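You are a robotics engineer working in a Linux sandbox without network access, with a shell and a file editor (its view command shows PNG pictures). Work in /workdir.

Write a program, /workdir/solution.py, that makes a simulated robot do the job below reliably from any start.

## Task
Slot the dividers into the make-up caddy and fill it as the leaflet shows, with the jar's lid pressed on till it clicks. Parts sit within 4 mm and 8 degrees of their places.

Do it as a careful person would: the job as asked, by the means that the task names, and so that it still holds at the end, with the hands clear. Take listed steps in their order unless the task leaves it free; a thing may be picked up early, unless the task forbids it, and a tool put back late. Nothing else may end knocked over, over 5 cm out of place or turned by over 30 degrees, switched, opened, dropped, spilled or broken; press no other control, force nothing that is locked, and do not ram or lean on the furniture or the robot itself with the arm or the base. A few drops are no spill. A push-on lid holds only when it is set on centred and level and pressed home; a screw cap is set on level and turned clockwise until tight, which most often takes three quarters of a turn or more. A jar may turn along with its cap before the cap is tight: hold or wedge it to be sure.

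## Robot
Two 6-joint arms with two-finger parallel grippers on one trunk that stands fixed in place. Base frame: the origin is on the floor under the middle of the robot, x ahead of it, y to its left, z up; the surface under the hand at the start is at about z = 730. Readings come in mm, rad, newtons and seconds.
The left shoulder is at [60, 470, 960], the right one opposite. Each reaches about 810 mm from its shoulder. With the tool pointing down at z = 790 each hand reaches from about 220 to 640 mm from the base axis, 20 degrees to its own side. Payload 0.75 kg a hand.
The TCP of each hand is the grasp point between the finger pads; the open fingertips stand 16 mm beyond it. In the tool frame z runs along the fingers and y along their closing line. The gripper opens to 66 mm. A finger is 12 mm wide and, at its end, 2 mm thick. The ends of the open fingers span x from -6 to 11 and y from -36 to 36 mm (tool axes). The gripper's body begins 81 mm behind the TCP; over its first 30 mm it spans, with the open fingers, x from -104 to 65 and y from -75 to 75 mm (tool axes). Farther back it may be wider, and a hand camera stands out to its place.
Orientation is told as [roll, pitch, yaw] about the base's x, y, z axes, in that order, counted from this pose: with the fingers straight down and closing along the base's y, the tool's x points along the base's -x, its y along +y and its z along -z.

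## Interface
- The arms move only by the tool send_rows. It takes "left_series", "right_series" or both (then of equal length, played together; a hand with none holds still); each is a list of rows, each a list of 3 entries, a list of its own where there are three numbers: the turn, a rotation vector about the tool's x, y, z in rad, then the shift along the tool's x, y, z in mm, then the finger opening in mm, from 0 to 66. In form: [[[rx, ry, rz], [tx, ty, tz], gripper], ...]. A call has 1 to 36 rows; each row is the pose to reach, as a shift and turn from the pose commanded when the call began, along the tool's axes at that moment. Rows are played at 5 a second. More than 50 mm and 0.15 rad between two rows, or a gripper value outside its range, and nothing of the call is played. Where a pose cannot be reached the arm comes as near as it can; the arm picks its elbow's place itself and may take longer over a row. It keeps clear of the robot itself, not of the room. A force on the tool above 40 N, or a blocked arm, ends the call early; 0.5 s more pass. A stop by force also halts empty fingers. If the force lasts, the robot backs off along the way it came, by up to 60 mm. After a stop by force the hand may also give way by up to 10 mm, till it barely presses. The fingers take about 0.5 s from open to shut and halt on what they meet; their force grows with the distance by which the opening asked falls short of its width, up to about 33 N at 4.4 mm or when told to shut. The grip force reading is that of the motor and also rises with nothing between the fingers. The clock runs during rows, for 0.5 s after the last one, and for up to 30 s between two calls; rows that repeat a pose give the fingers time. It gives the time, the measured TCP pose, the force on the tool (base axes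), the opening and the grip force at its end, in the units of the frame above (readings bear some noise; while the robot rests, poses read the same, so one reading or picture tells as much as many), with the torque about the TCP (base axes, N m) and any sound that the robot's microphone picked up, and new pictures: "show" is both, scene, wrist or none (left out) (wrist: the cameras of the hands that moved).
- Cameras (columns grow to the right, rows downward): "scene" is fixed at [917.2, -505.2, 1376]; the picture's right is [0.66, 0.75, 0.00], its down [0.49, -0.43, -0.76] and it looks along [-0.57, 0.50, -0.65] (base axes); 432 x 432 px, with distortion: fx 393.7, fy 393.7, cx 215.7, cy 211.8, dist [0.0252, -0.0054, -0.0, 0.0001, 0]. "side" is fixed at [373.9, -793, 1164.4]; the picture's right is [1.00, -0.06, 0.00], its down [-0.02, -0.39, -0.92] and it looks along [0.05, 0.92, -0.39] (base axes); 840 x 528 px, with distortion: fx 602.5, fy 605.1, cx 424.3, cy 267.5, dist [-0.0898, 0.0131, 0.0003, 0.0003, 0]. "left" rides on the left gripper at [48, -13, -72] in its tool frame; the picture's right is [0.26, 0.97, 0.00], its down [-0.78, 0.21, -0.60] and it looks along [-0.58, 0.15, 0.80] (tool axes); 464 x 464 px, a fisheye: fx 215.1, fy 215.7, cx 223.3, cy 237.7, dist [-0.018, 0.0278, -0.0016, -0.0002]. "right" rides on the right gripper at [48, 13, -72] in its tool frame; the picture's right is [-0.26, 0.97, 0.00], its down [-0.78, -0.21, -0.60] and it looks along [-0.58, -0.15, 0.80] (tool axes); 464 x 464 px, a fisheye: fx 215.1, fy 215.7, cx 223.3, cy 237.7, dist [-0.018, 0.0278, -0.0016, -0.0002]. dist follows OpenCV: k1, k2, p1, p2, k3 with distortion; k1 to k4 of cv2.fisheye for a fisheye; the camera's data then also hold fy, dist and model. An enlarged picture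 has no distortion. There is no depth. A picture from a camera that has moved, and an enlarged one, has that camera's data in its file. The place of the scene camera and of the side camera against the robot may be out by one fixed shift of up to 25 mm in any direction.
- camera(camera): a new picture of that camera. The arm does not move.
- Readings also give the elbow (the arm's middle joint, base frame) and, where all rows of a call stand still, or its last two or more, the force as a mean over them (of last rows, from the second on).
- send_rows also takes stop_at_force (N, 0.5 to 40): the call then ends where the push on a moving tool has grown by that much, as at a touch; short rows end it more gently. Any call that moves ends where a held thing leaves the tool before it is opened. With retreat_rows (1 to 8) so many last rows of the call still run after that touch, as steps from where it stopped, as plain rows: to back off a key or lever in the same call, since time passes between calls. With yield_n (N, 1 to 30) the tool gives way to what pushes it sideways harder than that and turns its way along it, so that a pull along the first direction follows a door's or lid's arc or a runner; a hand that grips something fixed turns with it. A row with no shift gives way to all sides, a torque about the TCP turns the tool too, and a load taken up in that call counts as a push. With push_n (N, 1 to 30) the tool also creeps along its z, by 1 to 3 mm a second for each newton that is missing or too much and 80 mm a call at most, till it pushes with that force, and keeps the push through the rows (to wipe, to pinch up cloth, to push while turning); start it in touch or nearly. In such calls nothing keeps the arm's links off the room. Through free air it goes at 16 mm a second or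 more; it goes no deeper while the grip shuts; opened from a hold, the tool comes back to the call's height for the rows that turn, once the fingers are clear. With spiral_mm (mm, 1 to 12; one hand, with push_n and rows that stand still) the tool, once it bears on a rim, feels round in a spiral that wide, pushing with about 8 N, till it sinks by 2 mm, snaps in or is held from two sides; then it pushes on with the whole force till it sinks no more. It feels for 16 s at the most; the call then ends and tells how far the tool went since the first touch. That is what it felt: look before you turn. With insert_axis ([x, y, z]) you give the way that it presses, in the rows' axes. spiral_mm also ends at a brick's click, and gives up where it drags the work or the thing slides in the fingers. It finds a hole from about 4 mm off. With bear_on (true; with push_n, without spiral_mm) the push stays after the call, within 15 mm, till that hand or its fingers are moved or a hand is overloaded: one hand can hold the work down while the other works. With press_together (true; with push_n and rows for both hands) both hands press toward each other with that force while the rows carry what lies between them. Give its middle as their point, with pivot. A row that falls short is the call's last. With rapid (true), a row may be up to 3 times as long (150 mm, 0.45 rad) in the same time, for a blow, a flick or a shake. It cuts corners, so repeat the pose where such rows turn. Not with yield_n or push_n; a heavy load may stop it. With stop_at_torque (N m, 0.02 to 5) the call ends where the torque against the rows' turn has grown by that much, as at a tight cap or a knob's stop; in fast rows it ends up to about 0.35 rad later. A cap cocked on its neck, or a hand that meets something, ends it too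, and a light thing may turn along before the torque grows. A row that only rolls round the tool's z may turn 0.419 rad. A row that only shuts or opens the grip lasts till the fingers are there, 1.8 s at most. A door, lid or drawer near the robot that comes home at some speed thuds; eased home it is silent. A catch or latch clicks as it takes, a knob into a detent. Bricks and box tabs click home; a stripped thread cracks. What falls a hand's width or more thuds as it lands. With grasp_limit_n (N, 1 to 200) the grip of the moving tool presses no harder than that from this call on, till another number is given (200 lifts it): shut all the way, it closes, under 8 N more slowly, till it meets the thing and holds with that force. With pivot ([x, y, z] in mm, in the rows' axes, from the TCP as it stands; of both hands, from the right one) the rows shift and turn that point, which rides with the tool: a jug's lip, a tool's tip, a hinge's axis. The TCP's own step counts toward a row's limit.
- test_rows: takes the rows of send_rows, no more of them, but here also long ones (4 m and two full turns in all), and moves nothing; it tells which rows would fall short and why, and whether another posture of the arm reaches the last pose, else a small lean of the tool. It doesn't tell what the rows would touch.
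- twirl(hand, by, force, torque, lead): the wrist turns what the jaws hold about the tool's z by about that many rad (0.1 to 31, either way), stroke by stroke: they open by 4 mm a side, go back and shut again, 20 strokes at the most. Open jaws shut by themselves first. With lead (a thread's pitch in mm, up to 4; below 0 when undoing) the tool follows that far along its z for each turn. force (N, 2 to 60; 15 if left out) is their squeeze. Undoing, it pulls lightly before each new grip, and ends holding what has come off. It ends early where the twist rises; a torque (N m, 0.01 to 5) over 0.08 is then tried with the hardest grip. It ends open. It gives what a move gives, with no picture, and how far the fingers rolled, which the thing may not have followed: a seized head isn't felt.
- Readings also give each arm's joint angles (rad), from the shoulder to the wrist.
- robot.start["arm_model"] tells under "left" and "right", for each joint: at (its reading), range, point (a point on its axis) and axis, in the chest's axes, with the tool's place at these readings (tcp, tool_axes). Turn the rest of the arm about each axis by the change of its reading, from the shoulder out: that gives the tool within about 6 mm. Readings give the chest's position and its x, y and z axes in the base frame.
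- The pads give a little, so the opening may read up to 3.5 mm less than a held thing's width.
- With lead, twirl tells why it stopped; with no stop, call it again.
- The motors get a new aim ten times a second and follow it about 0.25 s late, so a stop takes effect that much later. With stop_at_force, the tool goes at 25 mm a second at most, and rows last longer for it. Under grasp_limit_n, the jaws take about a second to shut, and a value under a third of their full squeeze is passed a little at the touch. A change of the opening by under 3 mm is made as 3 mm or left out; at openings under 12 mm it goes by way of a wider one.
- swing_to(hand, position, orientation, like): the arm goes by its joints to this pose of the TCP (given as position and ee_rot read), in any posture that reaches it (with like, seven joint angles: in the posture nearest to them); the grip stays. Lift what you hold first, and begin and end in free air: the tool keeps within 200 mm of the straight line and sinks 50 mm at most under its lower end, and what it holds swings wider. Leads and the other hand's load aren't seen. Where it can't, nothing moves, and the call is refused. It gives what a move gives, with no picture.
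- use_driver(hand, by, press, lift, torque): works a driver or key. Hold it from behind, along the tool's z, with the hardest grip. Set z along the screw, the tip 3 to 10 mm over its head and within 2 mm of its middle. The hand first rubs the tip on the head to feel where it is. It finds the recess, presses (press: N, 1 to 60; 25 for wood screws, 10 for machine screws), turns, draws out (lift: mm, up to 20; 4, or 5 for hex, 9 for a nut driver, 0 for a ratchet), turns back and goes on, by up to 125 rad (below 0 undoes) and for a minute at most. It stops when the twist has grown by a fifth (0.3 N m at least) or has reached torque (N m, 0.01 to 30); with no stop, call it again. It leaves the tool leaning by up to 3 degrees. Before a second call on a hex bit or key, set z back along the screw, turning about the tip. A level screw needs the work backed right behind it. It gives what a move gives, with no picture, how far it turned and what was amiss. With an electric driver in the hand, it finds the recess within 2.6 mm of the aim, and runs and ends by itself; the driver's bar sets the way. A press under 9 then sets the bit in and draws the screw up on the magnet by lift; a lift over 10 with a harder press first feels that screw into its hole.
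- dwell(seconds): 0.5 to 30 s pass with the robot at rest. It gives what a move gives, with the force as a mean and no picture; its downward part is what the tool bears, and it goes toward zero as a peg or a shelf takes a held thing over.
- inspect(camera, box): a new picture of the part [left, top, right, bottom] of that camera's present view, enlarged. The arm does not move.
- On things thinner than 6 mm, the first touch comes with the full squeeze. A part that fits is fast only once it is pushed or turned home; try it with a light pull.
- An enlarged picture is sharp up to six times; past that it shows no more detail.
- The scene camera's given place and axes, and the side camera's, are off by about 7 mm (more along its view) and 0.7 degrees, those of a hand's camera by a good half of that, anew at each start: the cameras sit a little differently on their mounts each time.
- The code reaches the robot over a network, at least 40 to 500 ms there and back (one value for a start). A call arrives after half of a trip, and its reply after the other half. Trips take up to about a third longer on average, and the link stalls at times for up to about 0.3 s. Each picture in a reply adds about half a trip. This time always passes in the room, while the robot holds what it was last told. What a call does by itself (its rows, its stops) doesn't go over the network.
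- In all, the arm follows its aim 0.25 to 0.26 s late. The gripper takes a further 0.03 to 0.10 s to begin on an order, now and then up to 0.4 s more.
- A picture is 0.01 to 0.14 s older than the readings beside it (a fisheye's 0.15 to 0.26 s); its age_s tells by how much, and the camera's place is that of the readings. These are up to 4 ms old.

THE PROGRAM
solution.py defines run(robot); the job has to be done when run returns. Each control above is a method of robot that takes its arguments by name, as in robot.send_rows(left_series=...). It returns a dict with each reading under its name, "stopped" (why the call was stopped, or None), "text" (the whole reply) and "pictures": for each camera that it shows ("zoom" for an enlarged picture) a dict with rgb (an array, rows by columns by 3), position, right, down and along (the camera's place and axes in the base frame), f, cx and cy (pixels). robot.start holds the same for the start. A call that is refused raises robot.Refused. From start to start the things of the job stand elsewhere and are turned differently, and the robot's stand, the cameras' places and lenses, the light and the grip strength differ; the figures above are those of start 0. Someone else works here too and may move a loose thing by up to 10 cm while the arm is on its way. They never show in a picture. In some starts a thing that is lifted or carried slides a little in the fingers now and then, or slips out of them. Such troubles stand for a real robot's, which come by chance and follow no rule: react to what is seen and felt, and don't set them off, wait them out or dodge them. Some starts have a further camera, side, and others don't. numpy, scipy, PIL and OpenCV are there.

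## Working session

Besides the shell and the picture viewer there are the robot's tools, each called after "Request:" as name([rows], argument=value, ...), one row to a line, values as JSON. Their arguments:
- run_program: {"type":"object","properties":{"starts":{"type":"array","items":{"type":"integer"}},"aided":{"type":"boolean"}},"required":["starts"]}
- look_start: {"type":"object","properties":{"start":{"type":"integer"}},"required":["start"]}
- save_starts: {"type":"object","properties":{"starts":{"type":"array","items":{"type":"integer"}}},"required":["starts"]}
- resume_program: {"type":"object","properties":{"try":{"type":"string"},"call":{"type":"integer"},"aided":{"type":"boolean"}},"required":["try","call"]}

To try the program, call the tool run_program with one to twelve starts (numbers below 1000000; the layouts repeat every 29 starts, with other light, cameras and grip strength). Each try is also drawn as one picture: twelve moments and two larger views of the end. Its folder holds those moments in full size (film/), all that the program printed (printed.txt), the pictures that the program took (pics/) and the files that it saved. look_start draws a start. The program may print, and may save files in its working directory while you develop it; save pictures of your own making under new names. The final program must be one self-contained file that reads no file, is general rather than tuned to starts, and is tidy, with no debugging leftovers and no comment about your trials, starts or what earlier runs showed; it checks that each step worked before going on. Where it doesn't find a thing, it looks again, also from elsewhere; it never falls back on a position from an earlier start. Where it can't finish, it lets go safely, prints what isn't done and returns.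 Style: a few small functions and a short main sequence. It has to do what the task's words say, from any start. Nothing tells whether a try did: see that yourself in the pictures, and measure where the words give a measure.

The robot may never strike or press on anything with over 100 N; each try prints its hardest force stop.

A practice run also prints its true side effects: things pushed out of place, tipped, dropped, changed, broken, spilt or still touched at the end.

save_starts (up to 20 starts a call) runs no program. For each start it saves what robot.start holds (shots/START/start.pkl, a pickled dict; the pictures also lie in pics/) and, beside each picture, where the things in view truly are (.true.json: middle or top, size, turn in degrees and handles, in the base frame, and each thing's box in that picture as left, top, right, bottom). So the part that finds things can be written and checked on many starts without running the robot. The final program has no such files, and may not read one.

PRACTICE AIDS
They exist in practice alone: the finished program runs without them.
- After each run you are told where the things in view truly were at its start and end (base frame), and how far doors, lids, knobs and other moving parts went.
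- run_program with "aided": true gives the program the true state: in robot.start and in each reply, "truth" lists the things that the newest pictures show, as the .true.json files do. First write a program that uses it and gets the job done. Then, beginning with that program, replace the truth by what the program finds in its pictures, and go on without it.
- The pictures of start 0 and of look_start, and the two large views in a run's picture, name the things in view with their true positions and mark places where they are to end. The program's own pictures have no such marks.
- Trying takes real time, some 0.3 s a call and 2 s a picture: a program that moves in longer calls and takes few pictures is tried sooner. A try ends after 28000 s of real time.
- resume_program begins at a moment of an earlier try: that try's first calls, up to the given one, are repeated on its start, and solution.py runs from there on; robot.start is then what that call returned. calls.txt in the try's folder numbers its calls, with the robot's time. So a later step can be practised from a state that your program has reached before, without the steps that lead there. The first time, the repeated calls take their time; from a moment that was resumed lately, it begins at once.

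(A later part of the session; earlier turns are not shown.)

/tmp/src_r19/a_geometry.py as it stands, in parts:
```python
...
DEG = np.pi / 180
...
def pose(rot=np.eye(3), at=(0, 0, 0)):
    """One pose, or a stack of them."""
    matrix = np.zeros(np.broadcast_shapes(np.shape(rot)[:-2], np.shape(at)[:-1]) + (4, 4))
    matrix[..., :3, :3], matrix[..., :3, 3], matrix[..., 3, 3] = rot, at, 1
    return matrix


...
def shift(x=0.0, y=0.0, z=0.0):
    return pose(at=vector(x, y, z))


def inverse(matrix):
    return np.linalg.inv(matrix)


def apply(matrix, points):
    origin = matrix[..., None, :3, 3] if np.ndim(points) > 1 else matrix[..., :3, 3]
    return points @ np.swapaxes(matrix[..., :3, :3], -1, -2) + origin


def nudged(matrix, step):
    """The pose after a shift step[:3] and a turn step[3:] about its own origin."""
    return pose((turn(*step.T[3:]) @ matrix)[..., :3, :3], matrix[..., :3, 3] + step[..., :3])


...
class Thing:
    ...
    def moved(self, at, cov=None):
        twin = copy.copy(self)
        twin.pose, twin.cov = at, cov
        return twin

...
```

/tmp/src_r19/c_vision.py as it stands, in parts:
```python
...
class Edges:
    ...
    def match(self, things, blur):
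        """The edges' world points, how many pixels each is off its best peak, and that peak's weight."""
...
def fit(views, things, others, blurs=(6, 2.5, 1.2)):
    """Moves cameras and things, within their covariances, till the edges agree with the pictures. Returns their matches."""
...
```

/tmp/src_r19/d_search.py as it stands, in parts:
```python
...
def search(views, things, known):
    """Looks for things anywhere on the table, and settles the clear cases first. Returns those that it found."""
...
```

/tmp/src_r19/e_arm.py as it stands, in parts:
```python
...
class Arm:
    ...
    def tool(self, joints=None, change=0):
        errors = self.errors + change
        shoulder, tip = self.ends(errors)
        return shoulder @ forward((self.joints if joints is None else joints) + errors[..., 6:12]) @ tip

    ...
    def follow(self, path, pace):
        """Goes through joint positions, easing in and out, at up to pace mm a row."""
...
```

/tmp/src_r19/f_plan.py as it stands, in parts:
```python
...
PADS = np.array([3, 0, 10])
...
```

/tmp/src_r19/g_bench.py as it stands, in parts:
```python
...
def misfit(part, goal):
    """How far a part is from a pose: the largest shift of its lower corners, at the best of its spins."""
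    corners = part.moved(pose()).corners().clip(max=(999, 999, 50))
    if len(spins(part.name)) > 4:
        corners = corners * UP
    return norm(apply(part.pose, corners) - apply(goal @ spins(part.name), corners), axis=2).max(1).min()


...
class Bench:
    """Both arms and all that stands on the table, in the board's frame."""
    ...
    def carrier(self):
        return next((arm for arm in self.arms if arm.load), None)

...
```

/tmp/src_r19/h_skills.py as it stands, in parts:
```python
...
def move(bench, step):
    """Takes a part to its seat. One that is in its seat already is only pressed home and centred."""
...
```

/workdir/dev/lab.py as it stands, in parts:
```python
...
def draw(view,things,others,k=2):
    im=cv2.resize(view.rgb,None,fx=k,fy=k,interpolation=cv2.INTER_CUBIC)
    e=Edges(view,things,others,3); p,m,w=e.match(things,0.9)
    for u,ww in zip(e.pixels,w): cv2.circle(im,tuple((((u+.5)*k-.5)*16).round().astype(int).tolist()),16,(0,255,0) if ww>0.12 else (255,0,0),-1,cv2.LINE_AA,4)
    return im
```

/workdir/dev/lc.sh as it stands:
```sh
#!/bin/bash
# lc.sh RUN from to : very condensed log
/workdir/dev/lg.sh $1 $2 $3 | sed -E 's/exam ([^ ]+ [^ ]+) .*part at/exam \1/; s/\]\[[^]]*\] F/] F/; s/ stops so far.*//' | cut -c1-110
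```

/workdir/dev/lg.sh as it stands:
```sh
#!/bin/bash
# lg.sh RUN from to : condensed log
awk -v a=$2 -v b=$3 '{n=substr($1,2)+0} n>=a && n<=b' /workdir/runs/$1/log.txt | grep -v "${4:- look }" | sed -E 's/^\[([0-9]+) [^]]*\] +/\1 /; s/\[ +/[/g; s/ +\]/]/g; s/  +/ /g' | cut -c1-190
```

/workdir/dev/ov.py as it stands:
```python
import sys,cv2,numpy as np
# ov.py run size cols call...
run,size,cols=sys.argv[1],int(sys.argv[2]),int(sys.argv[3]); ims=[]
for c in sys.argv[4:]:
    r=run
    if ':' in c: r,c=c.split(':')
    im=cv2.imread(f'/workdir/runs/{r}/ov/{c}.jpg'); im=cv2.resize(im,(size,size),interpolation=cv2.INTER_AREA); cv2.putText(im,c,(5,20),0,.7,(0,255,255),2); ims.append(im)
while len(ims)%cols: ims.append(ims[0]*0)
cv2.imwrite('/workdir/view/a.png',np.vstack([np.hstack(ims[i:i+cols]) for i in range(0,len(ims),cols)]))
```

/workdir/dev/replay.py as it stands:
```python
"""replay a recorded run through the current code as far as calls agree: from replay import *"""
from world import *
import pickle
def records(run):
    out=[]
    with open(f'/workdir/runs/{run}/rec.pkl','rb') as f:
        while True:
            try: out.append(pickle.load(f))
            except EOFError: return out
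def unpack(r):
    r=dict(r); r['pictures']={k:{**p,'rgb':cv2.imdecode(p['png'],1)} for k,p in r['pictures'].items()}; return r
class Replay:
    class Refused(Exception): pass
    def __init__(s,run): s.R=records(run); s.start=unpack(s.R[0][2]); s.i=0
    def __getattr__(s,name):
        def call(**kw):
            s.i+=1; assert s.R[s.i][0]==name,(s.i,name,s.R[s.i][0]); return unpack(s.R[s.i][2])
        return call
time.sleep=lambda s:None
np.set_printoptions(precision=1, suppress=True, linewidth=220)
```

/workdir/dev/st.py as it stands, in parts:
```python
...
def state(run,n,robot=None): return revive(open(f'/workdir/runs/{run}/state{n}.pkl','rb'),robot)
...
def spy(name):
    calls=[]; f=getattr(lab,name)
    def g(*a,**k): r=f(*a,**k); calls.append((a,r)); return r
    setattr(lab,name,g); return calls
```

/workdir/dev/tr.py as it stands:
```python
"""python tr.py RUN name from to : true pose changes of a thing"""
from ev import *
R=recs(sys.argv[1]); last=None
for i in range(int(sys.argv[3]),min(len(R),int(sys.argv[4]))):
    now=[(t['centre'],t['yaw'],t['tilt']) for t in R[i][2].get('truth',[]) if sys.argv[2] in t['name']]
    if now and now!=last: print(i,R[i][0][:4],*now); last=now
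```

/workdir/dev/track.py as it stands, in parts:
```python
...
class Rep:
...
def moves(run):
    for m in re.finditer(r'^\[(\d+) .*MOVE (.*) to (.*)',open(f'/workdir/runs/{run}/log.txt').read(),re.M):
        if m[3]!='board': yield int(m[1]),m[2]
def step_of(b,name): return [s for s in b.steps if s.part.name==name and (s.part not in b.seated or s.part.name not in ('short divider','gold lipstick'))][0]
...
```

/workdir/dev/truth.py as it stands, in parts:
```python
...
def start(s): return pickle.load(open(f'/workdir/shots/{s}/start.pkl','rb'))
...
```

```bash
cd /workdir/dev; sed -n 521,570p ../runs/019_start152/log.txt | cut -c1-230; python tr.py 019_start152 "lipstick holder" 382 430; for s in 172 171 160 164 165 150 147 159 154 168 169; do python ev.py 019_start$s 2>&1 | head -1 | cut -c1-260; done
```

```text
[382 761s c115] MOVE lipstick holder to tray
[382 761s c115]  grasp lipstick holder cost 8.0 left Grip(x=0, z=44, width=58, opening=66) lean 66
[383 769s c115]    r 29r at [ 442.7 -122.1  291.4] off [-0.3  0.6  1.4][ 0.   0.8 -0.2] F [6.1 0.4 1.5] w 39.6
[384 773s c115]    l 19r at [-222.2 -126.3   90.8] off [-0.  -0.7 -0. ][-0.3 -0.3 -0.2] F [-9.1  2.2  4.1] w 66.0
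[385 773s c116]   look l 0.97/900 [-0.2 -2.  -1.9][ 0.1 -0.4 -0. ] holde 0.99/348[1.7 0.9 0. ]
[386 775s c116]    l 5r at [-221.4 -125.1   80.7] off [-0.9 -0.4 -0.1][-0.2  0.1 -0. ] F [-9.9  2.3  3.7] w 66.0
[387 777s c116]    l 5r at [-221.3 -123.6   51.4] off [-0.8  1.1  0.5][0.3 0.3 0.3] F [-8.1  3.6  3.6] w 66.0
[388 777s c116]   look l 0.91/312 [ 0.1 -0.3 -0.3][-0.   0.1  0. ] colog 0.47/18
[389 779s c116]    l 3r at [-221.  -123.5   50.7] off [-0.6  1.5  0.3][0.3 0.1 0.1] F [-6.6  2.1  4.5] w 57.0
[390 781s c116]    l 6r at [-222.6 -127.9   65.4] off [-1.6 -4.5 -5.3][-1.   0.3  0.1] F [ 6.4 -1.7 -7.1] w 57.0
[390 781s c116]  next goal cost 5.6 [-79.   15.3   6. ]
[391 789s c116]    l 36r at [-239.9  -50.1  151.6] off [-160.9  -56.9  -51.2][-54.7  32.  -17.5] F [-8.5  6.7  0.2] w 57.0
[392 795s c116]    l 23r at [-78.5   4.9 197.8] off [ 0.4 -1.8 -5.1][ 0.5  1.1 -0.2] F [-1.2  0.2  1.5] w 57.0
[393 800s c116]    r 25r at [ 90.8   6.3 202.2] off [-0.5 -1.   1.9][0.1 0.4 0. ] F [-3.9 -2.7 -0.7] w 65.7
[394 800s c116]   look r 0.87/878 [0.2 0.7 0.3][-0.  0. -0.] 
[395 800s c117]   look l 0.81/381 [-0.1  0.1  1. ][ 0.1 -0.1 -0.1] stand 0.56/77
[396 800s c117]   look r zoom 0.79/132 [-0.  -0.1  0.2][ 0.  -0.1  0. ] 
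[396 800s c119] TROUBLE the lipstick holder cannot be made out
[397 805s c119]    r 3r at [ 91.    6.9 202.7] off [-0.5 -1.   2. ][0.1 0.4 0. ] F [-4.1 -2.3 -0.7] w 65.7
[398 806s c119]    r 5r at [111.3   8.7 196.7] off [ 0.5 -1.4 -6. ][-0.6 -0.8  0. ] F [10.7  6.2 -2.8] w 65.7
[399 807s c119]    l 3r at [-78.5   5.  198.8] off [ 0.4 -1.8 -5.2][ 0.4  1.1 -0.2] F [-1.  1.  3.] w 57.0
[400 809s c119]    l 7r at [-78.4   5.8 220.1] off [0.1 0.9 1.3][-0.2 -0.6  0.3] F [ 0.6 -0.3 -5.8] w 57.0
[401 815s c119]    r 25r at [ 443.3 -123.9  290.2] off [ 0.3 -1.1  0.2][ 0.  -0.6  0.2] F [5.9 0.3 1.7] w 65.7
[402 820s c119]    l 23r at [-321.6  -25.2  270.9] off [-0.6  0.4  0.9][-0.3 -0.8  0.4] F [-5.8  1.8 -4.7] w 57.0
[404 824s c119]    l 10r at [-336.5   46.8  211.9] off [-1.3  0.5  4.5][ 0.6  0.1 -0. ] F [-14.1   5.1  -4.3] w 57.0
[406 827s c119]    l 11r at [-202.6    8.4  187.1] off [-1.1 -1.2 -8.1][-0.8  0.2  0.1] F [-7.8  6.2 -4.3] w 57.0
[408 830s c119]    l 11r at [-100.8  -67.2  228.4] off [  0.7  -1.  -10.3][-0.8  0.9  0. ] F [ 2.2 -1.8 -3.3] w 57.0
[410 834s c119]    l 13r at [-300.7  -47.9  273.7] off [-0.7  2.1  3.7][ 0.5 -0.9 -0.2] F [ 4.1 -1.9 -1.3] w 57.0
[411 836s c119]    r 10r at [323.6 -61.5 271.3] off [ 2.7 -0.3  1.3][-0.  -0.2 -0.1] F [-5.  -3.6 -2.3] w 65.7
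[413 839s c119]    r 10r at [310.  115.8 234.7] off [-2.9  1.6 -5.3][-0.5  0.1  0.1] F [-16.6  -2.8  -4.3] w 65.7
[415 843s c119]    r 12r at [161.2  91.4 224.5] off [ 0.4  0.5 -2.4][-0.  -0.1 -0. ] F [-18.5  -9.8  -6. ] w 65.7
[417 846s c119]    r 10r at [121.1 -37.1 240.3] off [-0.2 -0.5  0.3][ 0.1 -0.6 -0.1] F [12.6 10.1  2.6] w 65.7
[419 851s c119]    r 17r at [ 441.7 -123.8  291.1] off [-1.2 -1.   1.1][0.2 1.1 0.2] F [7.6 1.5 3.8] w 65.7
[419 851s c119]   look l 0.84/333 [-1.3 -0.2  1.5][-0.1 -0.  -0. ] 
[419 851s c120]   look l 0.88/274 [ 0.5 -0.4 -0.3][ 0.  0. -0.] 
[419 851s c120]   look l 0.93/329 [0.1 0.3 0.3][ 0.1 -0.   0. ] 
[419 851s c120]   look l 0.89/544 [-0.3 -0.6  0.1][ 0.1  0.  -0.1] gold 0.92/50[1.6 0.  0. ]
[419 851s c120]   look r 0.96/365 [-0.1  0.   0.1][ 0.  -0.1  0.1] cream 0.95/57[-2.5 -0.1 -0. ] colog 0.92/89[ 1.7 -0.2 -0. ] gold 0.89/46[-2.7  0.2  0. ]
[419 851s c120]   look r 0.92/509 [-0.4 -0.1 -0.1][ 0.1 -0.1 -0.1] handl 0.54/25 gold 0.94/52[-1.3  0.2  0. ]
[419 851s c120]   look r 0.84/805 [-0.4 -0.3  0.7][ 0.  -0.1  0. ] handl 0.51/79
[419 851s c120]   look r 0.89/788 [-0.3  0.5 -0.1][-0.2 -0.  -0.1] short 0.46/40
[419 851s c122] SURVEY lost [] short[36 50  6] short[-40  50   6] handl[-2 50  6] blush[-78  85  20] toner[-2 87  6] stand[-78  85   6] holde[-213 -127    0] close[73 85  6] cream[ 225 -133    0] colog[255 110   0] gold[-158  -32 
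[419 851s c122] MOVE lipstick holder to tray
[420 854s c122]    l 5r at [-301.4  -49.7  297.7] off [ 0.1 -1.   2.3][ 0.1 -0.2 -0.1] F [-7.4  2.  -7.2] w 57.0
[420 854s c122]  next goal cost 5.6 [-77.9  15.1   6. ]
[421 859s c122] TROUBLE stopped in row 18 (left hand): the held thing left the tool; the commanded pose is now the measured one
[422 860s c122]    r 3r at [ 441.4 -123.7  290.9] off [-0.7 -1.1  0.5][0.1 1.1 0.2] F [0.3 1.4 0.5] w 65.7
[423 862s c122]    r 5r at [ 461.6 -121.6  290.8] off [ 0.5 -1.  -0.1][-0.1 -0.3  0.1] F [0.7 0.4 0.6] w 65.7
[424 863s c122]    l 3r at [-117.8   16.5  271. ] off [0. 0. 0.][0. 0. 0.] F [ 0.7 -1.4  0. ] w 0.0
[425 865s c122]    l 3r at [-117.8   16.5  271. ] off [ 0. -0.  0.][-0.  -0.1  0. ] F [ 0.9 -1.3  0.2] w 66.0
382 insp ([402.0, 192.0, 766.0], -35.0, 0)
389 send ([403.0, 191.0, 766.0], -35.0, 0)
390 send ([398.0, 193.0, 769.0], -35.0, 1)
391 send ([466.0, 232.0, 868.0], 50.0, 63)
392 send ([521.0, 38.0, 901.0], 81.0, 1)
399 send ([521.0, 39.0, 901.0], 81.0, 1)
400 send ([522.0, 38.0, 923.0], 81.0, 1)
402 send ([490.0, 292.0, 987.0], 75.0, 66)
404 send ([564.0, 294.0, 928.0], 76.0, 65)
406 send ([505.0, 172.0, 904.0], 69.0, 67)
407 came ([505.0, 172.0, 905.0], 69.0, 67)
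408 send ([416.0, 87.0, 946.0], 62.0, 67)
410 send ([465.0, 276.0, 990.0], 73.0, 65)
411 send ([465.0, 275.0, 990.0], 73.0, 65)
413 send ([465.0, 276.0, 990.0], 73.0, 65)
414 came ([465.0, 275.0, 990.0], 73.0, 65)
416 came ([465.0, 276.0, 990.0], 73.0, 65)
417 send ([465.0, 275.0, 990.0], 73.0, 65)
420 send ([464.0, 275.0, 1012.0], 73.0, 65)
421 send ([624.0, 148.0, 769.0], 149.0, 90)
019_start172 tray moved 1 |  div0.3 div0.3 div0.0 bot0.6 jar0.7 lid0.7 sta1.2 bru1.7 jar0.8 bot1.3 hol1.2 lip2.1 lip1.3 lip1.2 lip1.7
019_start171 tray moved 2 |  div0.3 div0.7 div0.0 bot2.1 jar2.4 lid2.4 sta2.1 bru1.6 jar0.2 bot1.5 hol0.6 lip1.3 lip1.2 lip1.8 lip2.0
019_start160 tray moved 1 |  div1.0 div1.3 div1.0 bot1.6 jar0.7 lid0.7 sta2.2 bru2.1 jar1.7 bot0.7 hol2.4 lip1.8 lip1.9 lip1.9 lip0.9
019_start164 tray moved 12 |  div0.7 div0.6 div0.0 bot0.6 jar0.6 lid0.6 sta1.0 bru1.0 jar1.0 bot0.8 hol0.5 lip1.4 lip1.4 lip1.3 lip1.3
019_start165 tray moved 1 |  div0.9 div1.1 div1.0 bot1.9 jar2.0 lid2.0 sta0.9 bru0.9 jar1.4 bot1.0 hol1.1 lip1.4 lip1.5 lip1.8 lip1.8
019_start150 tray moved 3 |  div0.8 div1.3 div0.0 bot2.7 jar2.1 lid2.1 sta0.3 bru0.3 jar0.8 bot2.6 hol1.4 lip1.6 lip1.8 lip1.4 lip1.4
019_start147 tray moved 9 |  div0.6 div0.7 div1.4 bot2.1 jar1.3 lid1.3 sta1.6 bru1.6 jar1.0 bot0.2 hol0.7 lip1.1 lip0.4 lip1.3 lip0.7
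019_start159 tray moved 4 |  div0.3 div0.3 div0.0 bot1.7 jar1.2 lid1.2 sta2.7 bru2.3 jar2.6 bot1.5 hol0.6 lip1.4 lip1.0 lip0.6 lip2.0
019_start154 tray moved 6 |  div0.3 div0.3 div0.0 bot1.2 jar0.9 lid0.9 sta1.5 bru0.7 jar0.9 bot1.1 hol2.8 lip2.2 lip2.0 lip1.8 lip2.7
019_start168 tray moved 3 |  div1.1 div0.4 div0.0 bot2.2 jar0.7 lid0.7 sta2.0 bru1.9 jar1.3 bot0.6 hol1.5 lip1.5 lip0.9 lip1.1 lip0.9
019_start169 tray moved 7 |  div0.7 div1.0 div1.0 bot0.9 jar0.7 lid0.7 sta1.2 bru2.6 jar1.7 bot1.3 hol2.1 lip1.3 lip1.2 lip1.3 lip1.3
```

```bash
cd /workdir/dev; rm -f ../view/a.png; python ov.py 019_start152 640 3 388 395 396; for s in 150 171; do n=$(grep -n TROUBLE ../runs/019_start$s/log.txt | head -1 | cut -d: -f1); sed -n "$((n-14)),$((n+1))p" ../runs/019_start$s/log.txt | cut -c1-200; done
```

```text
[224 439s c82]    r 9r at [ 76.   84.2 109.2] off [1.2 0.3 0.1][ 0.3 -0.2 -0.1] F [-1.1 -0.7 -6.3] w 65.9
[225 439s c82]   look r 0.89/1045 [ 0.1 -0.1  0.4][0.  0.1 0. ] 
[226 439s c82]   look l zoom 0.87/530 [-0.  -0.3 -0. ][0. 0. 0.] short 0.58/76
[226 439s c82]   exam 0.71/200 0.94/217 [-0.2 -0.1 -0.1][-0.3  0.1  0. ] part at [74.1 83.7  5.7] tilt [0.  0.4] yaw -0.1
[226 439s c82] DONE cotton pad jar in tray [-0.2 -0.3  0. ] tray [-1.8 49. ]
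[226 439s c82] MOVE brush stand to tray
[226 439s c83]  grasp brush stand cost 2.9 left Grip(x=-3, z=47, width=56, opening=66) lean 24
[227 448s c83]    r 31r at [421.9 -49.3 290.7] off [ 1.9 -0.3  0.7][ 0.2  0.4 -0.2] F [ 4.8  0.  -0.2] w 65.9
[228 453s c83]    l 20r at [-234.8  122.9   93.8] off [-0.4 -1.9 -3.5][-0.1 -0.1 -0. ] F [ 2.7 -2.   3.2] w 65.5
[229 453s c83]   look l 0.80/349 [ 0.2  0.5 -0.1][-0.1 -0.1  0. ] gold 0.59/26
[230 455s c83]    l 7r at [-233.5  124.5   85.9] off [ 0.6  0.6 -1.4][-0.4 -0.2 -0.1] F [ 2.9 -1.6  3.5] w 65.5
[231 457s c83]    l 6r at [-233.7  123.8   58.4] off [ 0.4 -0.1  1. ][-0.1  0.3 -0.1] F [ 3.2 -1.6  2.5] w 65.5
[232 457s c84]   look l 0.59/294 [0.  0.2 0.1][-0.1 -0.   0. ] stand 0.41/186
[233 459s c84]    l 3r at [-233.9  124.    58.1] off [ 0.2 -0.1  0.8][-0.1  0.3 -0.1] F [-1.6  1.8  4.2] w 55.4
[234 462s c84] TROUBLE stopped in row 6 (left hand): the held thing left the tool; the commanded pose is now the measured one
[235 463s c84]    r 3r at [421.8 -49.3 290.8] off [ 1.8 -0.3  0.8][ 0.2  0.4 -0.2] F [-0.1 -0.7  0.7] w 65.9
[257 479s c89]   look l zoom 0.83/541 [ 0.1 -0.3 -0.1][0. 0. 0.] short 0.48/70
[257 479s c89]   exam 0.66/190 0.83/260 [ 0.2  0.  -0.1][-0.7 -0.   0. ] part at [78.3 82.3  6.2] tilt [0.2 0.5] yaw -0.4
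[257 479s c90] DONE cotton pad jar in tray [ 0.2  1.9 -0. ] tray [ 2.1 45.5]
[257 479s c90] MOVE brush stand to tray
[257 479s c90]  grasp brush stand cost 3.0 left Grip(x=-3, z=47, width=56, opening=66) lean 24
[258 488s c90]    r 28r at [460.3   9.4 292.5] off [ 1.4 -0.5  2.5][0.5 0.4 0.1] F [6.6 1.1 3.9] w 65.8
[259 493s c90]    l 21r at [-248.8  137.3   92.6] off [-0.6 -2.6 -4.7][-0.4 -0.1  0. ] F [ 3.4 -1.6  2.7] w 66.0
[260 493s c91]   look l 0.91/258 [ 0.4  0.3 -0.4][-0.1  0.  -0.1] 
[261 495s c91]    l 7r at [-246.5  139.5   85.3] off [ 0.8 -0.4 -2.1][-0.3  0.3 -0.1] F [ 1.3 -1.   3.8] w 66.0
[262 497s c91]    l 5r at [-246.5  139.6   57.4] off [ 0.9 -0.3  0.1][ 0.   0.  -0.2] F [ 3.7 -2.1  3.1] w 66.0
[263 497s c91]   look l 0.74/268 [0.1 0.5 0. ][-0.1 -0.   0. ] 
[264 499s c91]    l 3r at [-247.3  140.6   57.1] off [-0.1  0.4 -0.2][ 0.  -0.3  0.2] F [ 3.4 -2.4  7.2] w 55.0
[265 501s c91]    l 6r at [-246.5  139.9   74.2] off [ 0.8 -0.8 -2.8][-0.4 -0.  -0.1] F [-3.1  0.6 -7.4] w 55.0
[265 501s c91]  next goal cost 1.7 [-73.4  81.5   6. ]
[266 504s c91] TROUBLE stopped in row 9 (left hand): the held thing left the tool; the commanded pose is now the measured one
[267 505s c91]    r 3r at [460.3   9.3 292.6] off [ 1.4 -0.6  2.6][0.5 0.4 0.1] F [-1.8  0.  -1.1] w 65.8
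```

View /workdir/view/a.png

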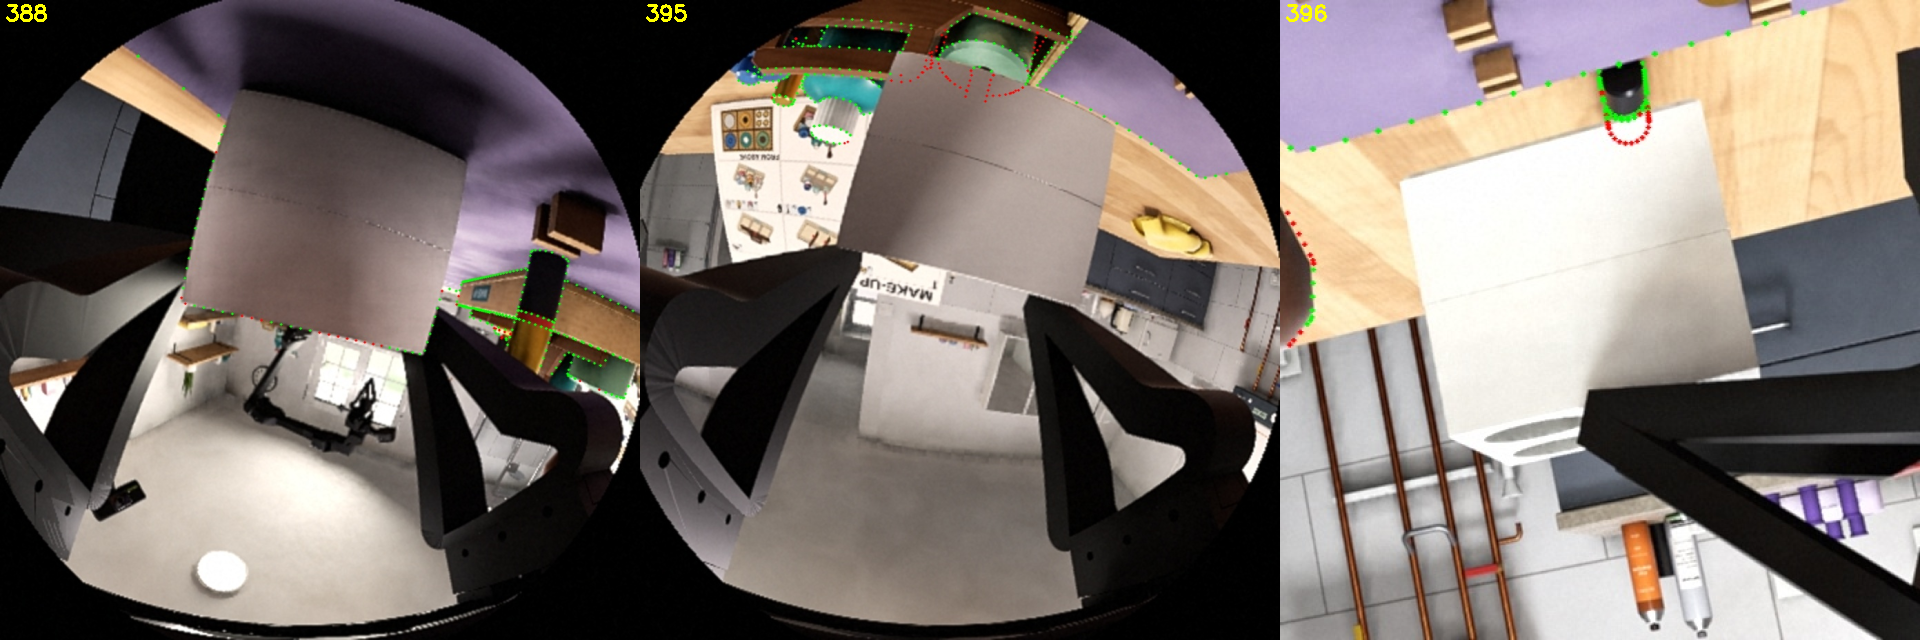

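```bash
cd /workdir/dev; cat > t58.py <<'E'
"""slides: exams with a large change of the hold, and drops"""
import re,glob,numpy as np,sys
n=0
for f in sorted(glob.glob('/workdir/runs/0*_start*/log.txt')):
    run=f.split('/')[-2]
    if int(run[:3])<int(sys.argv[1]): continue
    g=None; first=False
    for l in open(f):
        m=re.match(r'\[(\d+) .*?\]\s+grasp (.*) cost \S+ (\w+) Grip\(x=(\S+), z=(\S+),.* lean (\S+)',l)
        if m: g=f'{m[2]} {m[3][0]} z{m[5]} lean {m[6]}'; first=True; n+=1
        m=re.match(r'\[(\d+) .*?exam (\S+ \S+) \[(.*?)\]\[(.*?)\]',l)
        if m:
            d,r=np.array(m[3].split(),float),np.array(m[4].split(),float)
            if first and (np.linalg.norm(d)>6 or abs(d[2])>3.5): print(run,m[1],g,m[2],d,r)
            first=False
        m=re.match(r'\[(\d+) .*TROUBLE (.*(left the tool|made out))',l)
        if m: print(run,m[1],g,'!!',m[3])
print(n)
E
python t58.py 13
```

```text
013_start6 539 gold lipstick l z53 lean 24 0.64/146 0.89/201 [0.5 1.  3.6] [0.8 0.2 0. ]
015_start105 153 toner bottle l z106 lean 30 0.90/134 0.69/146 [ 0.3  1.2 -3.8] [1.  3.9 1.6]
015_start105 461 lipstick holder l z44 lean 72 !! made out
015_start105 500 lipstick holder l z44 lean 72 !! made out
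015_start105 533 lipstick holder l z44 lean 72 !! made out
015_start105 567 lipstick holder l z44 lean 72 !! made out
015_start105 600 lipstick holder l z44 lean 72 !! made out
015_start105 632 lipstick holder l z44 lean 72 !! made out
015_start105 664 lipstick holder l z44 lean 72 !! made out
015_start105 697 lipstick holder l z44 lean 72 !! made out
015_start105 729 lipstick holder l z44 lean 72 !! made out
015_start97 452 cold cream jar r z46 lean 18 !! left the tool
018_start123 239 toner bottle l z106 lean 54 0.97/140 0.79/135 [ 1.1  1.7 -3.6] [-0.   1.3  0.9]
018_start126 151 handle divider l z87 lean 24 0.70/96 0.90/247 [ 0.  -1.1 -6.1] [-0.5  0.3 -0.4]
018_start129 1187 jar lid r z22 lean 24 0.61/170 0.82/246 [ 6.6  1.  -1.1] [-0.3 -0.7 -0.3]
019_start147 242 brush stand l z45 lean 36 0.79/233 0.83/235 [-0.3  0.5  5.7] [-0.9 -2.2  0.1]
019_start150 234 brush stand l z47 lean 24 !! left the tool
019_start152 396 lipstick holder l z44 lean 66 !! made out
019_start152 421 lipstick holder l z44 lean 66 !! left the tool
019_start171 266 brush stand l z47 lean 24 !! left the tool
889
```

```bash
cd /workdir/dev; cat tr.py st.py | head -60; cat > t59.py <<'E'
"""true motion of held parts in the tool frame"""
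from st import *
import glob
out=[]
for f in sorted(glob.glob('/workdir/runs/0*_start*/rec.pkl')):
    run=f.split('/')[-2]
    if int(run[:3])<int(sys.argv[1]): continue
    R=records(run); last={}; gf=[]
    for i,(name,k,d) in enumerate(R):
        if name!='send_rows' or 'truth' not in d: continue
        (s,rows),=k.items(); h=s.split('_')[0]
        if rows[-1][2]>0 or d[h+'_opening']<2: last.pop(h,None); continue
        T=pose(Rotation.from_euler('xyz',d[h+'_ee_rot']).as_matrix()*(-1,1,-1),d[h+'_position'])
        c=[(norm(np.array(t['centre'])-T[:3,3]-20*T[:3,2]),t) for t in d['truth'] if t['name'] not in ('caddy tray','purple work board') and (h not in last or t['name']==last[h][0])]
        if not c: continue
        dist,t=min(c,key=lambda x:x[0]); p=apply(inverse(T),np.array(t['centre'],float)); gf.append(d[h+'_gripper_force'])
        if dist>60: continue
        if h in last:
            dd=p-last[h][1]; mv=norm(T[:3,3]-last[h][2][:3,3])
            if norm(dd)>(3.5 if mv<60 else 9): print(run,i,t['name'],h[0],'moved %.0f'%mv,'slide tool',dd.round(),'world',(T[:3,:3]@dd).round(),'tilt',last[h][3],t.get('tilt'),'F',d[h+'_force'],'gf',d[h+'_gripper_force'])
        last[h]=(t['name'],p,T,t.get('tilt'))
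    if gf: out.append(f'{run[:3]}_{run[9:]}:{np.median(gf):.0f}')
print(*out)
E
python t59.py 13 > /tmp/t59.txt; wc -l /tmp/t59.txt; awk '$0~/moved [0-9][0-9]? /' /tmp/t59.txt | cut -c1-170 | head -50; tail -1 /tmp/t59.txt
```

```text
"""python tr.py RUN name from to : true pose changes of a thing"""
from ev import *
R=recs(sys.argv[1]); last=None
for i in range(int(sys.argv[3]),min(len(R),int(sys.argv[4]))):
    now=[(t['centre'],t['yaw'],t['tilt']) for t in R[i][2].get('truth',[]) if sys.argv[2] in t['name']]
    if now and now!=last: print(i,R[i][0][:4],*now); last=now
"""loading saved benches with the current code"""
from replay import *
import io,lab
def revive(f,robot=None):
    class Loader(pickle.Unpickler):
        def persistent_load(s,n): return robot if n=='ROBOT' else None if n=='NONE' else getattr(lab,n)
    o=Loader(f).load(); b=o[0] if isinstance(o,tuple) else o
    for t in b.scenery+b.fixtures+b.parts: at=t.pose; t.__dict__.pop('skin',0); t.__dict__.pop('feelers',0); t.__init__(t.name,SHAPES[t.name],at)
    if not hasattr(b,'steps'): b.steps=[b.seated[s.part] if s.part in b.seated and b.seated[s.part].base is not b.board else s for s in leaflet_steps(b.tray,b.parts)]; b.close_ups=[]
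    return o
def state(run,n,robot=None): return revive(open(f'/workdir/runs/{run}/state{n}.pkl','rb'),robot)
def states(run): return sorted(int(f.split('state')[-1][:-4]) for f in glob.glob(f'/workdir/runs/{run}/state*.pkl'))
def runs(p): return sorted(os.path.basename(d) for d in glob.glob(f'/workdir/runs/{p}*'))
class Tape:
    """a robot that plays a record back from call i on, whatever moves are asked for"""
    class Refused(Exception): pass
    def __init__(s,run,i=0): s.R=records(run); s.start=unpack(s.R[0][2]); s.i=i
    def send_rows(s,**kw):
        j=s.i
        while j+1<len(s.R) and s.R[j+1][0]=='send_rows': j+=1
        return next(s.R[k][2] for k in range(j,-1,-1) if s.R[k][0] in ('send_rows','start'))
    def camera(s,camera,box=None):
        s.i+=1
        while s.R[s.i][0]=='send_rows': s.i+=1
        assert s.R[s.i][1]['camera']==camera; return unpack(s.R[s.i][2])
    inspect=camera
def spy(name):
    calls=[]; f=getattr(lab,name)
    def g(*a,**k): r=f(*a,**k); calls.append((a,r)); return r
    setattr(lab,name,g); return calls
209 /tmp/t59.txt
013_start2 313 blusher brush l moved 27 slide tool [-11.   1.   7.] world [ -1.  -2. -13.] tilt 6 5 F [2.2, -1.1, 0.5] gf 28.1
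013_start2 569 gold lipstick l moved 58 slide tool [-2.  3.  0.] world [2. 3. 1.] tilt 1 1 F [0.0, -1.1, 3.5] gf 28.1
013_start2 623 gold lipstick l moved 10 slide tool [-20. -16.   9.] world [  5. -27.  -0.] tilt 1 0 F [1.3, -0.8, 7.8] gf 27.9
013_start20 164 toner bottle l moved 56 slide tool [-4. -1. -0.] world [ 2. -2.  2.] tilt 78 1 F [7.2, -9.0, 0.6] gf 33.0
013_start3 208 toner bottle l moved 31 slide tool [ 0. -6. -3.] world [-4. -5.  3.] tilt 78 1 F [0.7, -1.4, 3.0] gf 21.9
013_start4 294 blusher brush l moved 40 slide tool [-12.  -6.  14.] world [  3.  -5. -18.] tilt 12 6 F [12.1, -14.3, -7.6] gf 17.4
013_start5 533 gold lipstick r moved 89 slide tool [ -9. -10.   2.] world [-10.  -2.  -9.] tilt 120 26 F [1.1, 0.7, -2.1] gf 27.0
013_start5 600 gold lipstick r moved 8 slide tool [-8. -8. 29.] world [ 29.  -4. -10.] tilt 0 0 F [-2.2, -3.7, 3.0] gf 26.8
013_start5 603 gold lipstick r moved 9 slide tool [-7. -1. -5.] world [-1. -1.  9.] tilt 0 0 F [-3.7, -11.5, 3.6] gf 27.1
015_start105 165 toner bottle l moved 71 slide tool [10.  8.  4.] world [-1. 11. -8.] tilt 63 1 F [2.1, -1.0, 2.2] gf 31.4
018_start119 168 toner bottle l moved 46 slide tool [-0. -5. -3.] world [-4. -3.  2.] tilt 82 1 F [1.8, -0.4, 1.7] gf 21.0
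018_start119 611 gold lipstick l moved 9 slide tool [-17.  17.  13.] world [28.  3.  0.] tilt 0 0 F [-0.9, -0.4, 6.6] gf 20.7
018_start119 618 gold lipstick l moved 0 slide tool [ 17. -19. -14.] world [-29.  -4.   1.] tilt 0 1 F [2.2, -1.0, 0.9] gf 21.0
018_start119 621 gold lipstick l moved 1 slide tool [-18.  18.  15.] world [29.  3. -1.] tilt 1 0 F [2.6, -4.6, 1.3] gf 21.3
018_start129 1489 gold lipstick r moved 9 slide tool [-20.  -8.  18.] world [28.  0. -2.] tilt 1 0 F [-6.7, -12.2, 1.3] gf 33.2
018_start132 31 short divider l moved 59 slide tool [5. 5. 0.] world [-6. -4. -1.] tilt 48 38 F [1.0, -0.2, -1.4] gf 32.5
018_start134 214 toner bottle l moved 57 slide tool [ 3. 14.  9.] world [ 7. 12. -8.] tilt 83 1 F [1.6, -1.7, 1.7] gf 33.4
018_start144 129 handle divider l moved 28 slide tool [ 1. -0.  5.] world [-0. -1. -5.] tilt 2 1 F [0.5, 0.8, -6.5] gf 32.9
018_start144 530 gold lipstick l moved 9 slide tool [-23.  -3.  17.] world [29. -1. -0.] tilt 1 0 F [0.8, -2.4, 3.0] gf 32.9
018_start144 531 gold lipstick l moved 0 slide tool [ 23.   3. -18.] world [-29.   1.   0.] tilt 0 1 F [2.1, -2.5, 3.8] gf 33.0
018_start144 564 gold lipstick r moved 51 slide tool [-1. -4. -0.] world [-3. -1. -1.] tilt 165 92 F [-9.7, -8.2, -0.2] gf 32.8
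019_start147 524 gold lipstick l moved 9 slide tool [-24.  -6.  13.] world [  4. -28.  -1.] tilt 0 0 F [-8.6, 4.6, 4.8] gf 33.2
019_start147 602 gold lipstick l moved 9 slide tool [-21. -16.   8.] world [  6. -27.   0.] tilt 0 0 F [1.2, 0.0, 5.6] gf 33.6
019_start152 390 lipstick holder l moved 15 slide tool [10.  0.  5.] world [ -0.  -1. -12.] tilt 0 1 F [6.4, -1.7, -7.1] gf 32.5
019_start164 419 lipstick holder l moved 12 slide tool [ 1. -0.  5.] world [-0.  0. -5.] tilt 0 1 F [0.8, -0.9, 2.6] gf 33.0
019_start168 195 cotton pad jar r moved 2 slide tool [2. 0. 4.] world [-0. -0. -4.] tilt 0 1 F [-0.4, -0.3, 2.3] gf 32.3
013_0:33 013_1:33 013_11:30 013_17:21 013_2:28 013_20:33 013_22:25 013_3:22 013_4:28 013_5:27 013_6:33 013_7:27 015_101:32 015_102:27 015_105:31 015_106:25 015_110:33 015_111:33 015_96:33 015_97:25 015_99:23 018_119:21 018_120:33 018_123:29 018_126:33 018_128:26 018_129:33 018_132:33 018_134:33 018_137:33 018_141:30 018_143:25 018_144:33 019_147:33 019_150:28 019_152:33 019_154:33 019_159:30 019_160:23 019_164:33 019_165:27 019_168:33 019_169:33 019_171:32 019_172:27
```

```bash
cd /workdir/dev; python tr.py 019_start150 "brush stand" 228 240; python tr.py 019_start171 "brush stand" 260 270;  python tr.py 015_start97 "cream" 440 456; ./lc.sh 015_start97 446 453 | cut -c1-170; grep -v -E 'moved [0-9][0-9]? ' /tmp/t59.txt | grep -v lipstick\ [lr] | python -c "
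import sys,re
for l in sys.stdin:
    m=re.search(r'world \[(.*?)\] tilt (\d+) (\d+)',l)
    if m:
        w=[float(x) for x in m[1].split()]
        if w[2]<-5 and abs(w[0])<6 and abs(w[1])<6: print(l[:150])
"; python - <<'E'
from st import *
for run,i in (('019_start150',234),('019_start171',266),('019_start152',421)):
    print(records(run)[i][2]['text'][-420:].replace('\n',' | '))
E
```

```text
228 send ([550.0, 176.0, 768.0], 135.0, 0)
233 send ([549.0, 176.0, 768.0], 135.0, 0)
234 send ([548.0, 176.0, 768.0], 135.0, 0)
260 came ([607.0, 202.0, 768.0], 117.0, 0)
265 send ([606.0, 201.0, 785.0], 117.0, 1)
266 send ([615.0, 196.0, 768.0], 114.0, 0)
440 send ([292.0, -188.0, 769.0], 35.0, 0)
451 send ([295.0, -187.0, 789.0], 35.0, 1)
452 send ([296.0, -182.0, 769.0], 36.0, 0)
447 r 6r at [225. -119.5 85.9] off [0.4 -1.3 -0.6] F [-0.9 0.1 2.9] w 66.0
448 r 5r at [224.5 -118.1 56.7] off [-0.1 0. 0.3] F [2.5 1.2 4.1] w 66.0
450 r 3r at [224.6 -117.7 56.6] off [-0.2 0.2 -0.] F [-1.4 -0.4 4.8] w 54.0
451 r 6r at [223.6 -115.4 77.1] off [-1. 2.3 0.5] F [0.3 0. -7.6] w 54.0
451 next goal cost 1.0 [90.6 19. 6.]
452 TROUBLE stopped in row 7 (right hand): the held thing left the tool; the commanded pose is now the measure
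453 l 3r at [-414.1 -133.3 290.4] off [0.4 -2.7 0.4] F [-0.4 -0.2 -0.8] w 66.0
013_start0 110 handle divider l moved 314 slide tool [-6. -2.  8.] world [  2.   1. -10.] tilt 1 0 F [3.2, -1.2, 3.7] gf 33.3

013_start0 144 toner bottle r moved 211 slide tool [ 8. -5.  6.] world [  2.  -4. -10.] tilt 1 0 F [12.1, 18.1, -0.4] gf 32.8

013_start0 216 brush stand l moved 220 slide tool [ 6. -1.  7.] world [ -1.  -1. -10.] tilt 1 1 F [2.0, -1.1, 2.9] gf 33.3

013_start3 341 blusher brush r moved 408 slide tool [15. -4.  9.] world [  2.  -3. -17.] tilt 0 3 F [1.8, 2.0, 3.4] gf 22.5

015_start101 150 handle divider l moved 336 slide tool [3. 5. 8.] world [ 4. -0. -9.] tilt 1 1 F [2.6, -0.1, 2.7] gf 32.0

019_start169 41 short divider r moved 197 slide tool [9. 2. 2.] world [-5.  2. -8.] tilt 24 1 F [-0.3, 1.5, 3.8] gf 33.0

, 0.0] | right_opening: 65.9 | right_gripper_force: 0.0 | right_joint angles: [0.016, -0.34, 0.0, 2.025, 0.052, 1.485, 0.003] | right_elbow: [16.0, -470.9, 1263.1] | left joints allow a turn about the tool's z of: [3.491, -2.443] | chest position: [0.0, 0.1, 960.2] | chest axes: [[1.0, 0.0, 0.0], [0.0, 1.0, 0.0], [0.0, 0.0, 1.0]] | stopped in row 6 (left hand): the held thing left the tool; the commanded pose is now the measured one
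, 0.0] | right_opening: 65.8 | right_gripper_force: 0.1 | right_joint angles: [0.087, -0.41, 0.0, 2.068, -0.01, 1.457, 0.161] | right_elbow: [-5.0, -476.0, 1259.1] | left joints allow a turn about the tool's z of: [2.967, -3.142] | chest position: [0.0, 0.1, 960.0] | chest axes: [[1.0, 0.0, 0.0], [0.0, 1.0, 0.0], [0.0, 0.0, 1.0]] | stopped in row 9 (left hand): the held thing left the tool; the commanded pose is now the measured one
_opening: 65.7 | right_gripper_force: 0.1 | right_joint angles: [0.042, -0.386, 0.0, 2.056, 0.014, 1.461, 0.01] | right_elbow: [1.9, -472.1, 1260.2] | left joints allow a turn about the tool's z of: [4.538, -1.571] | chest position: [0.0, 0.0, 960.0] | chest axes: [[1.0, 0.0, 0.0], [0.0, 1.0, 0.0], [0.0, 0.0, 1.0]] | heard: thud | stopped in row 18 (left hand): the held thing left the tool; the commanded pose is now the measured one
```

```bash
cd /workdir/dev; cat > t60.py <<'E'
"""python t60.py RUN... : first examine of each carried part with a wrong hold (slid) - how often it is recovered"""
from track import *
cv2.setNumThreads(1)
Bench.travel=lambda b,arm,goal: arm.follow(np.array([goal]),400)
exa=Bench.examine; rng=np.random.default_rng(1)
class Stop(Exception): pass
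def examine(b,arm,part):
    if b.carrier() is not arm: return exa(b,arm,part)
    i0=T.i; reads=[(a.joints,a.width) for a in b.arms]
    def again(hold):
        T.i=i0; arm.hold=hold; t0=time.time()
        try: exa(b,arm,part); return arm.hold
        except Trouble: return None
    h0=arm.hold; true=None
    for k in range(8):
        true=again(h0)
        if true is not None: break
    o=f'{k}' if k else ''
    for k in range(int(os.environ.get('K',3))):
        down=-true[:3,2]*rng.uniform(6,16)+rng.normal(0,1.5,3)*(1,0,1); a=rng.normal(0,4*DEG)
        slide=nudged(shift(*PADS),np.r_[down,0,a,0])@shift(*-PADS)
        h=again(inverse(slide)@true)
        e=misfit(part.moved(h),true) if h is not None else 0
        o+='X' if h is None else '.' if e<2.5 else f'({e:.0f})'
    out.append(part.name.split()[-1][:4]+o); raise Stop
Bench.examine=examine
for run in sys.argv[1:]:
    T=Rep(run); out=[]
    for n,name in list(moves(run))[:13]:
        T.i=n; T.b=b=state(run,n,T)
        try: move(b,step_of(b,name))
        except (AssertionError,Trouble,IndexError,Stop): pass
    print(run,*out,flush=True)
E
time (python t60.py 019_start152 019_start160 019_start164 & python t60.py 019_start147 019_start150 018_start129; wait)
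```

```text
019_start147 divi(11)(11)(27) divi... divi... bott..(6) jar... stan(4)(5)(5) lid... brus... hold(8).. jar... bott... lips... lips(14)(4).
019_start150 divi.(7). divi... divi... bott... jar.(7)(5) stan(4).(27) lid.(9). brus(3).. hold... jarX.. bott... lips...
018_start129 divi(4).(14) divi... divi... divi... divi... divi... divi... bott... jar.XX stan... lid.X. jar... brus.(5).Traceback (most recent call last):
  File "/workdir/dev/t60.py", line 31, in <module>
    try: move(b,step_of(b,name))
         ~~~~^^^^^^^^^^^^^^^^^^^
  File "/workdir/src/h_skills.py", line 200, in move
    carry(bench, route)
    ~~~~~^^^^^^^^^^^^^^
  File "/workdir/src/h_skills.py", line 175, in carry
    bench.examine(arm, part)
    ~~~~~~~~~~~~~^^^^^^^^^^^
  File "/workdir/dev/t60.py", line 20, in examine
    down=-true[:3,2]*rng.uniform(6,16)+rng.normal(0,1.5,3)*(1,0,1); a=rng.normal(0,4*DEG)
          ~~~~^^^^^^
TypeError: 'NoneType' object is not subscriptable

real	4m8.290s
user	4m48.722s
sys	0m2.992s
```

```bash
cd /workdir/dev; cat > t61.py <<'E'
from track import *
Bench.travel=lambda b,arm,goal: arm.follow(np.array([goal]),400)
run,n,name='019_start152',382,'lipstick holder'
T=Rep(run); T.i=n; T.b=b=state(run,n,T); F=spy('fit')
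try: move(b,step_of(b,name))
except Trouble as e: print(e)
for a,r in F[-20:]: print(a[1][0].pose[:3,3].round(),[f'{m.share:.2f}/{m.count}' for m in r.values()])
(views,(twin,),cover,_),_=F[-1]; arm=b.carrier(); start=arm.tool()@arm.hold; print(start[:3,3])
for dz in (8,12,16):
    tw=twin.moved(shift(z=-dz)@start,twin.cov); r=fit(views,[tw],cover,(8,4,2,1.2)); print(dz,tw.pose[:3,3].round(),[f'{m.share:.2f}/{m.count}' for m in r.values()])
cv2.imwrite('/workdir/view/a.png',np.hstack([cv2.resize(draw(v,[tw],cover),(700,700)) for v in views])[...,::-1])
E
rm -f ../view/a.png; python t61.py | tail -12
```

```text
[-272.  -80.  119.] ['0.09/410', '0.27/98', '0.04/312']
[-271.  -80.  121.] ['0.11/459', '0.18/94', '0.09/365']
[-271.  -87.  128.] ['0.09/479', '0.14/141', '0.06/338']
[-269.  -84.  122.] ['0.14/402', '0.36/106', '0.06/296']
[-271.  -89.  127.] ['0.15/383', '0.40/110', '0.05/273']
[-272.  -91.  131.] ['0.13/396', '0.32/114', '0.05/282']
[-267.  -84.  124.] ['0.12/399', '0.32/106', '0.05/293']
[-266.  -90.  146.] ['0.13/416', '0.23/114', '0.10/302']
[-269.1  -80.1  121.5]
8 [-268.  -79.  113.] ['0.12/412', '0.15/87', '0.11/325']
12 [-269.  -79.  108.] ['0.10/402', '0.14/87', '0.09/315']
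16 [-268.  -79.  107.] ['0.11/403', '0.15/87', '0.09/316']
```

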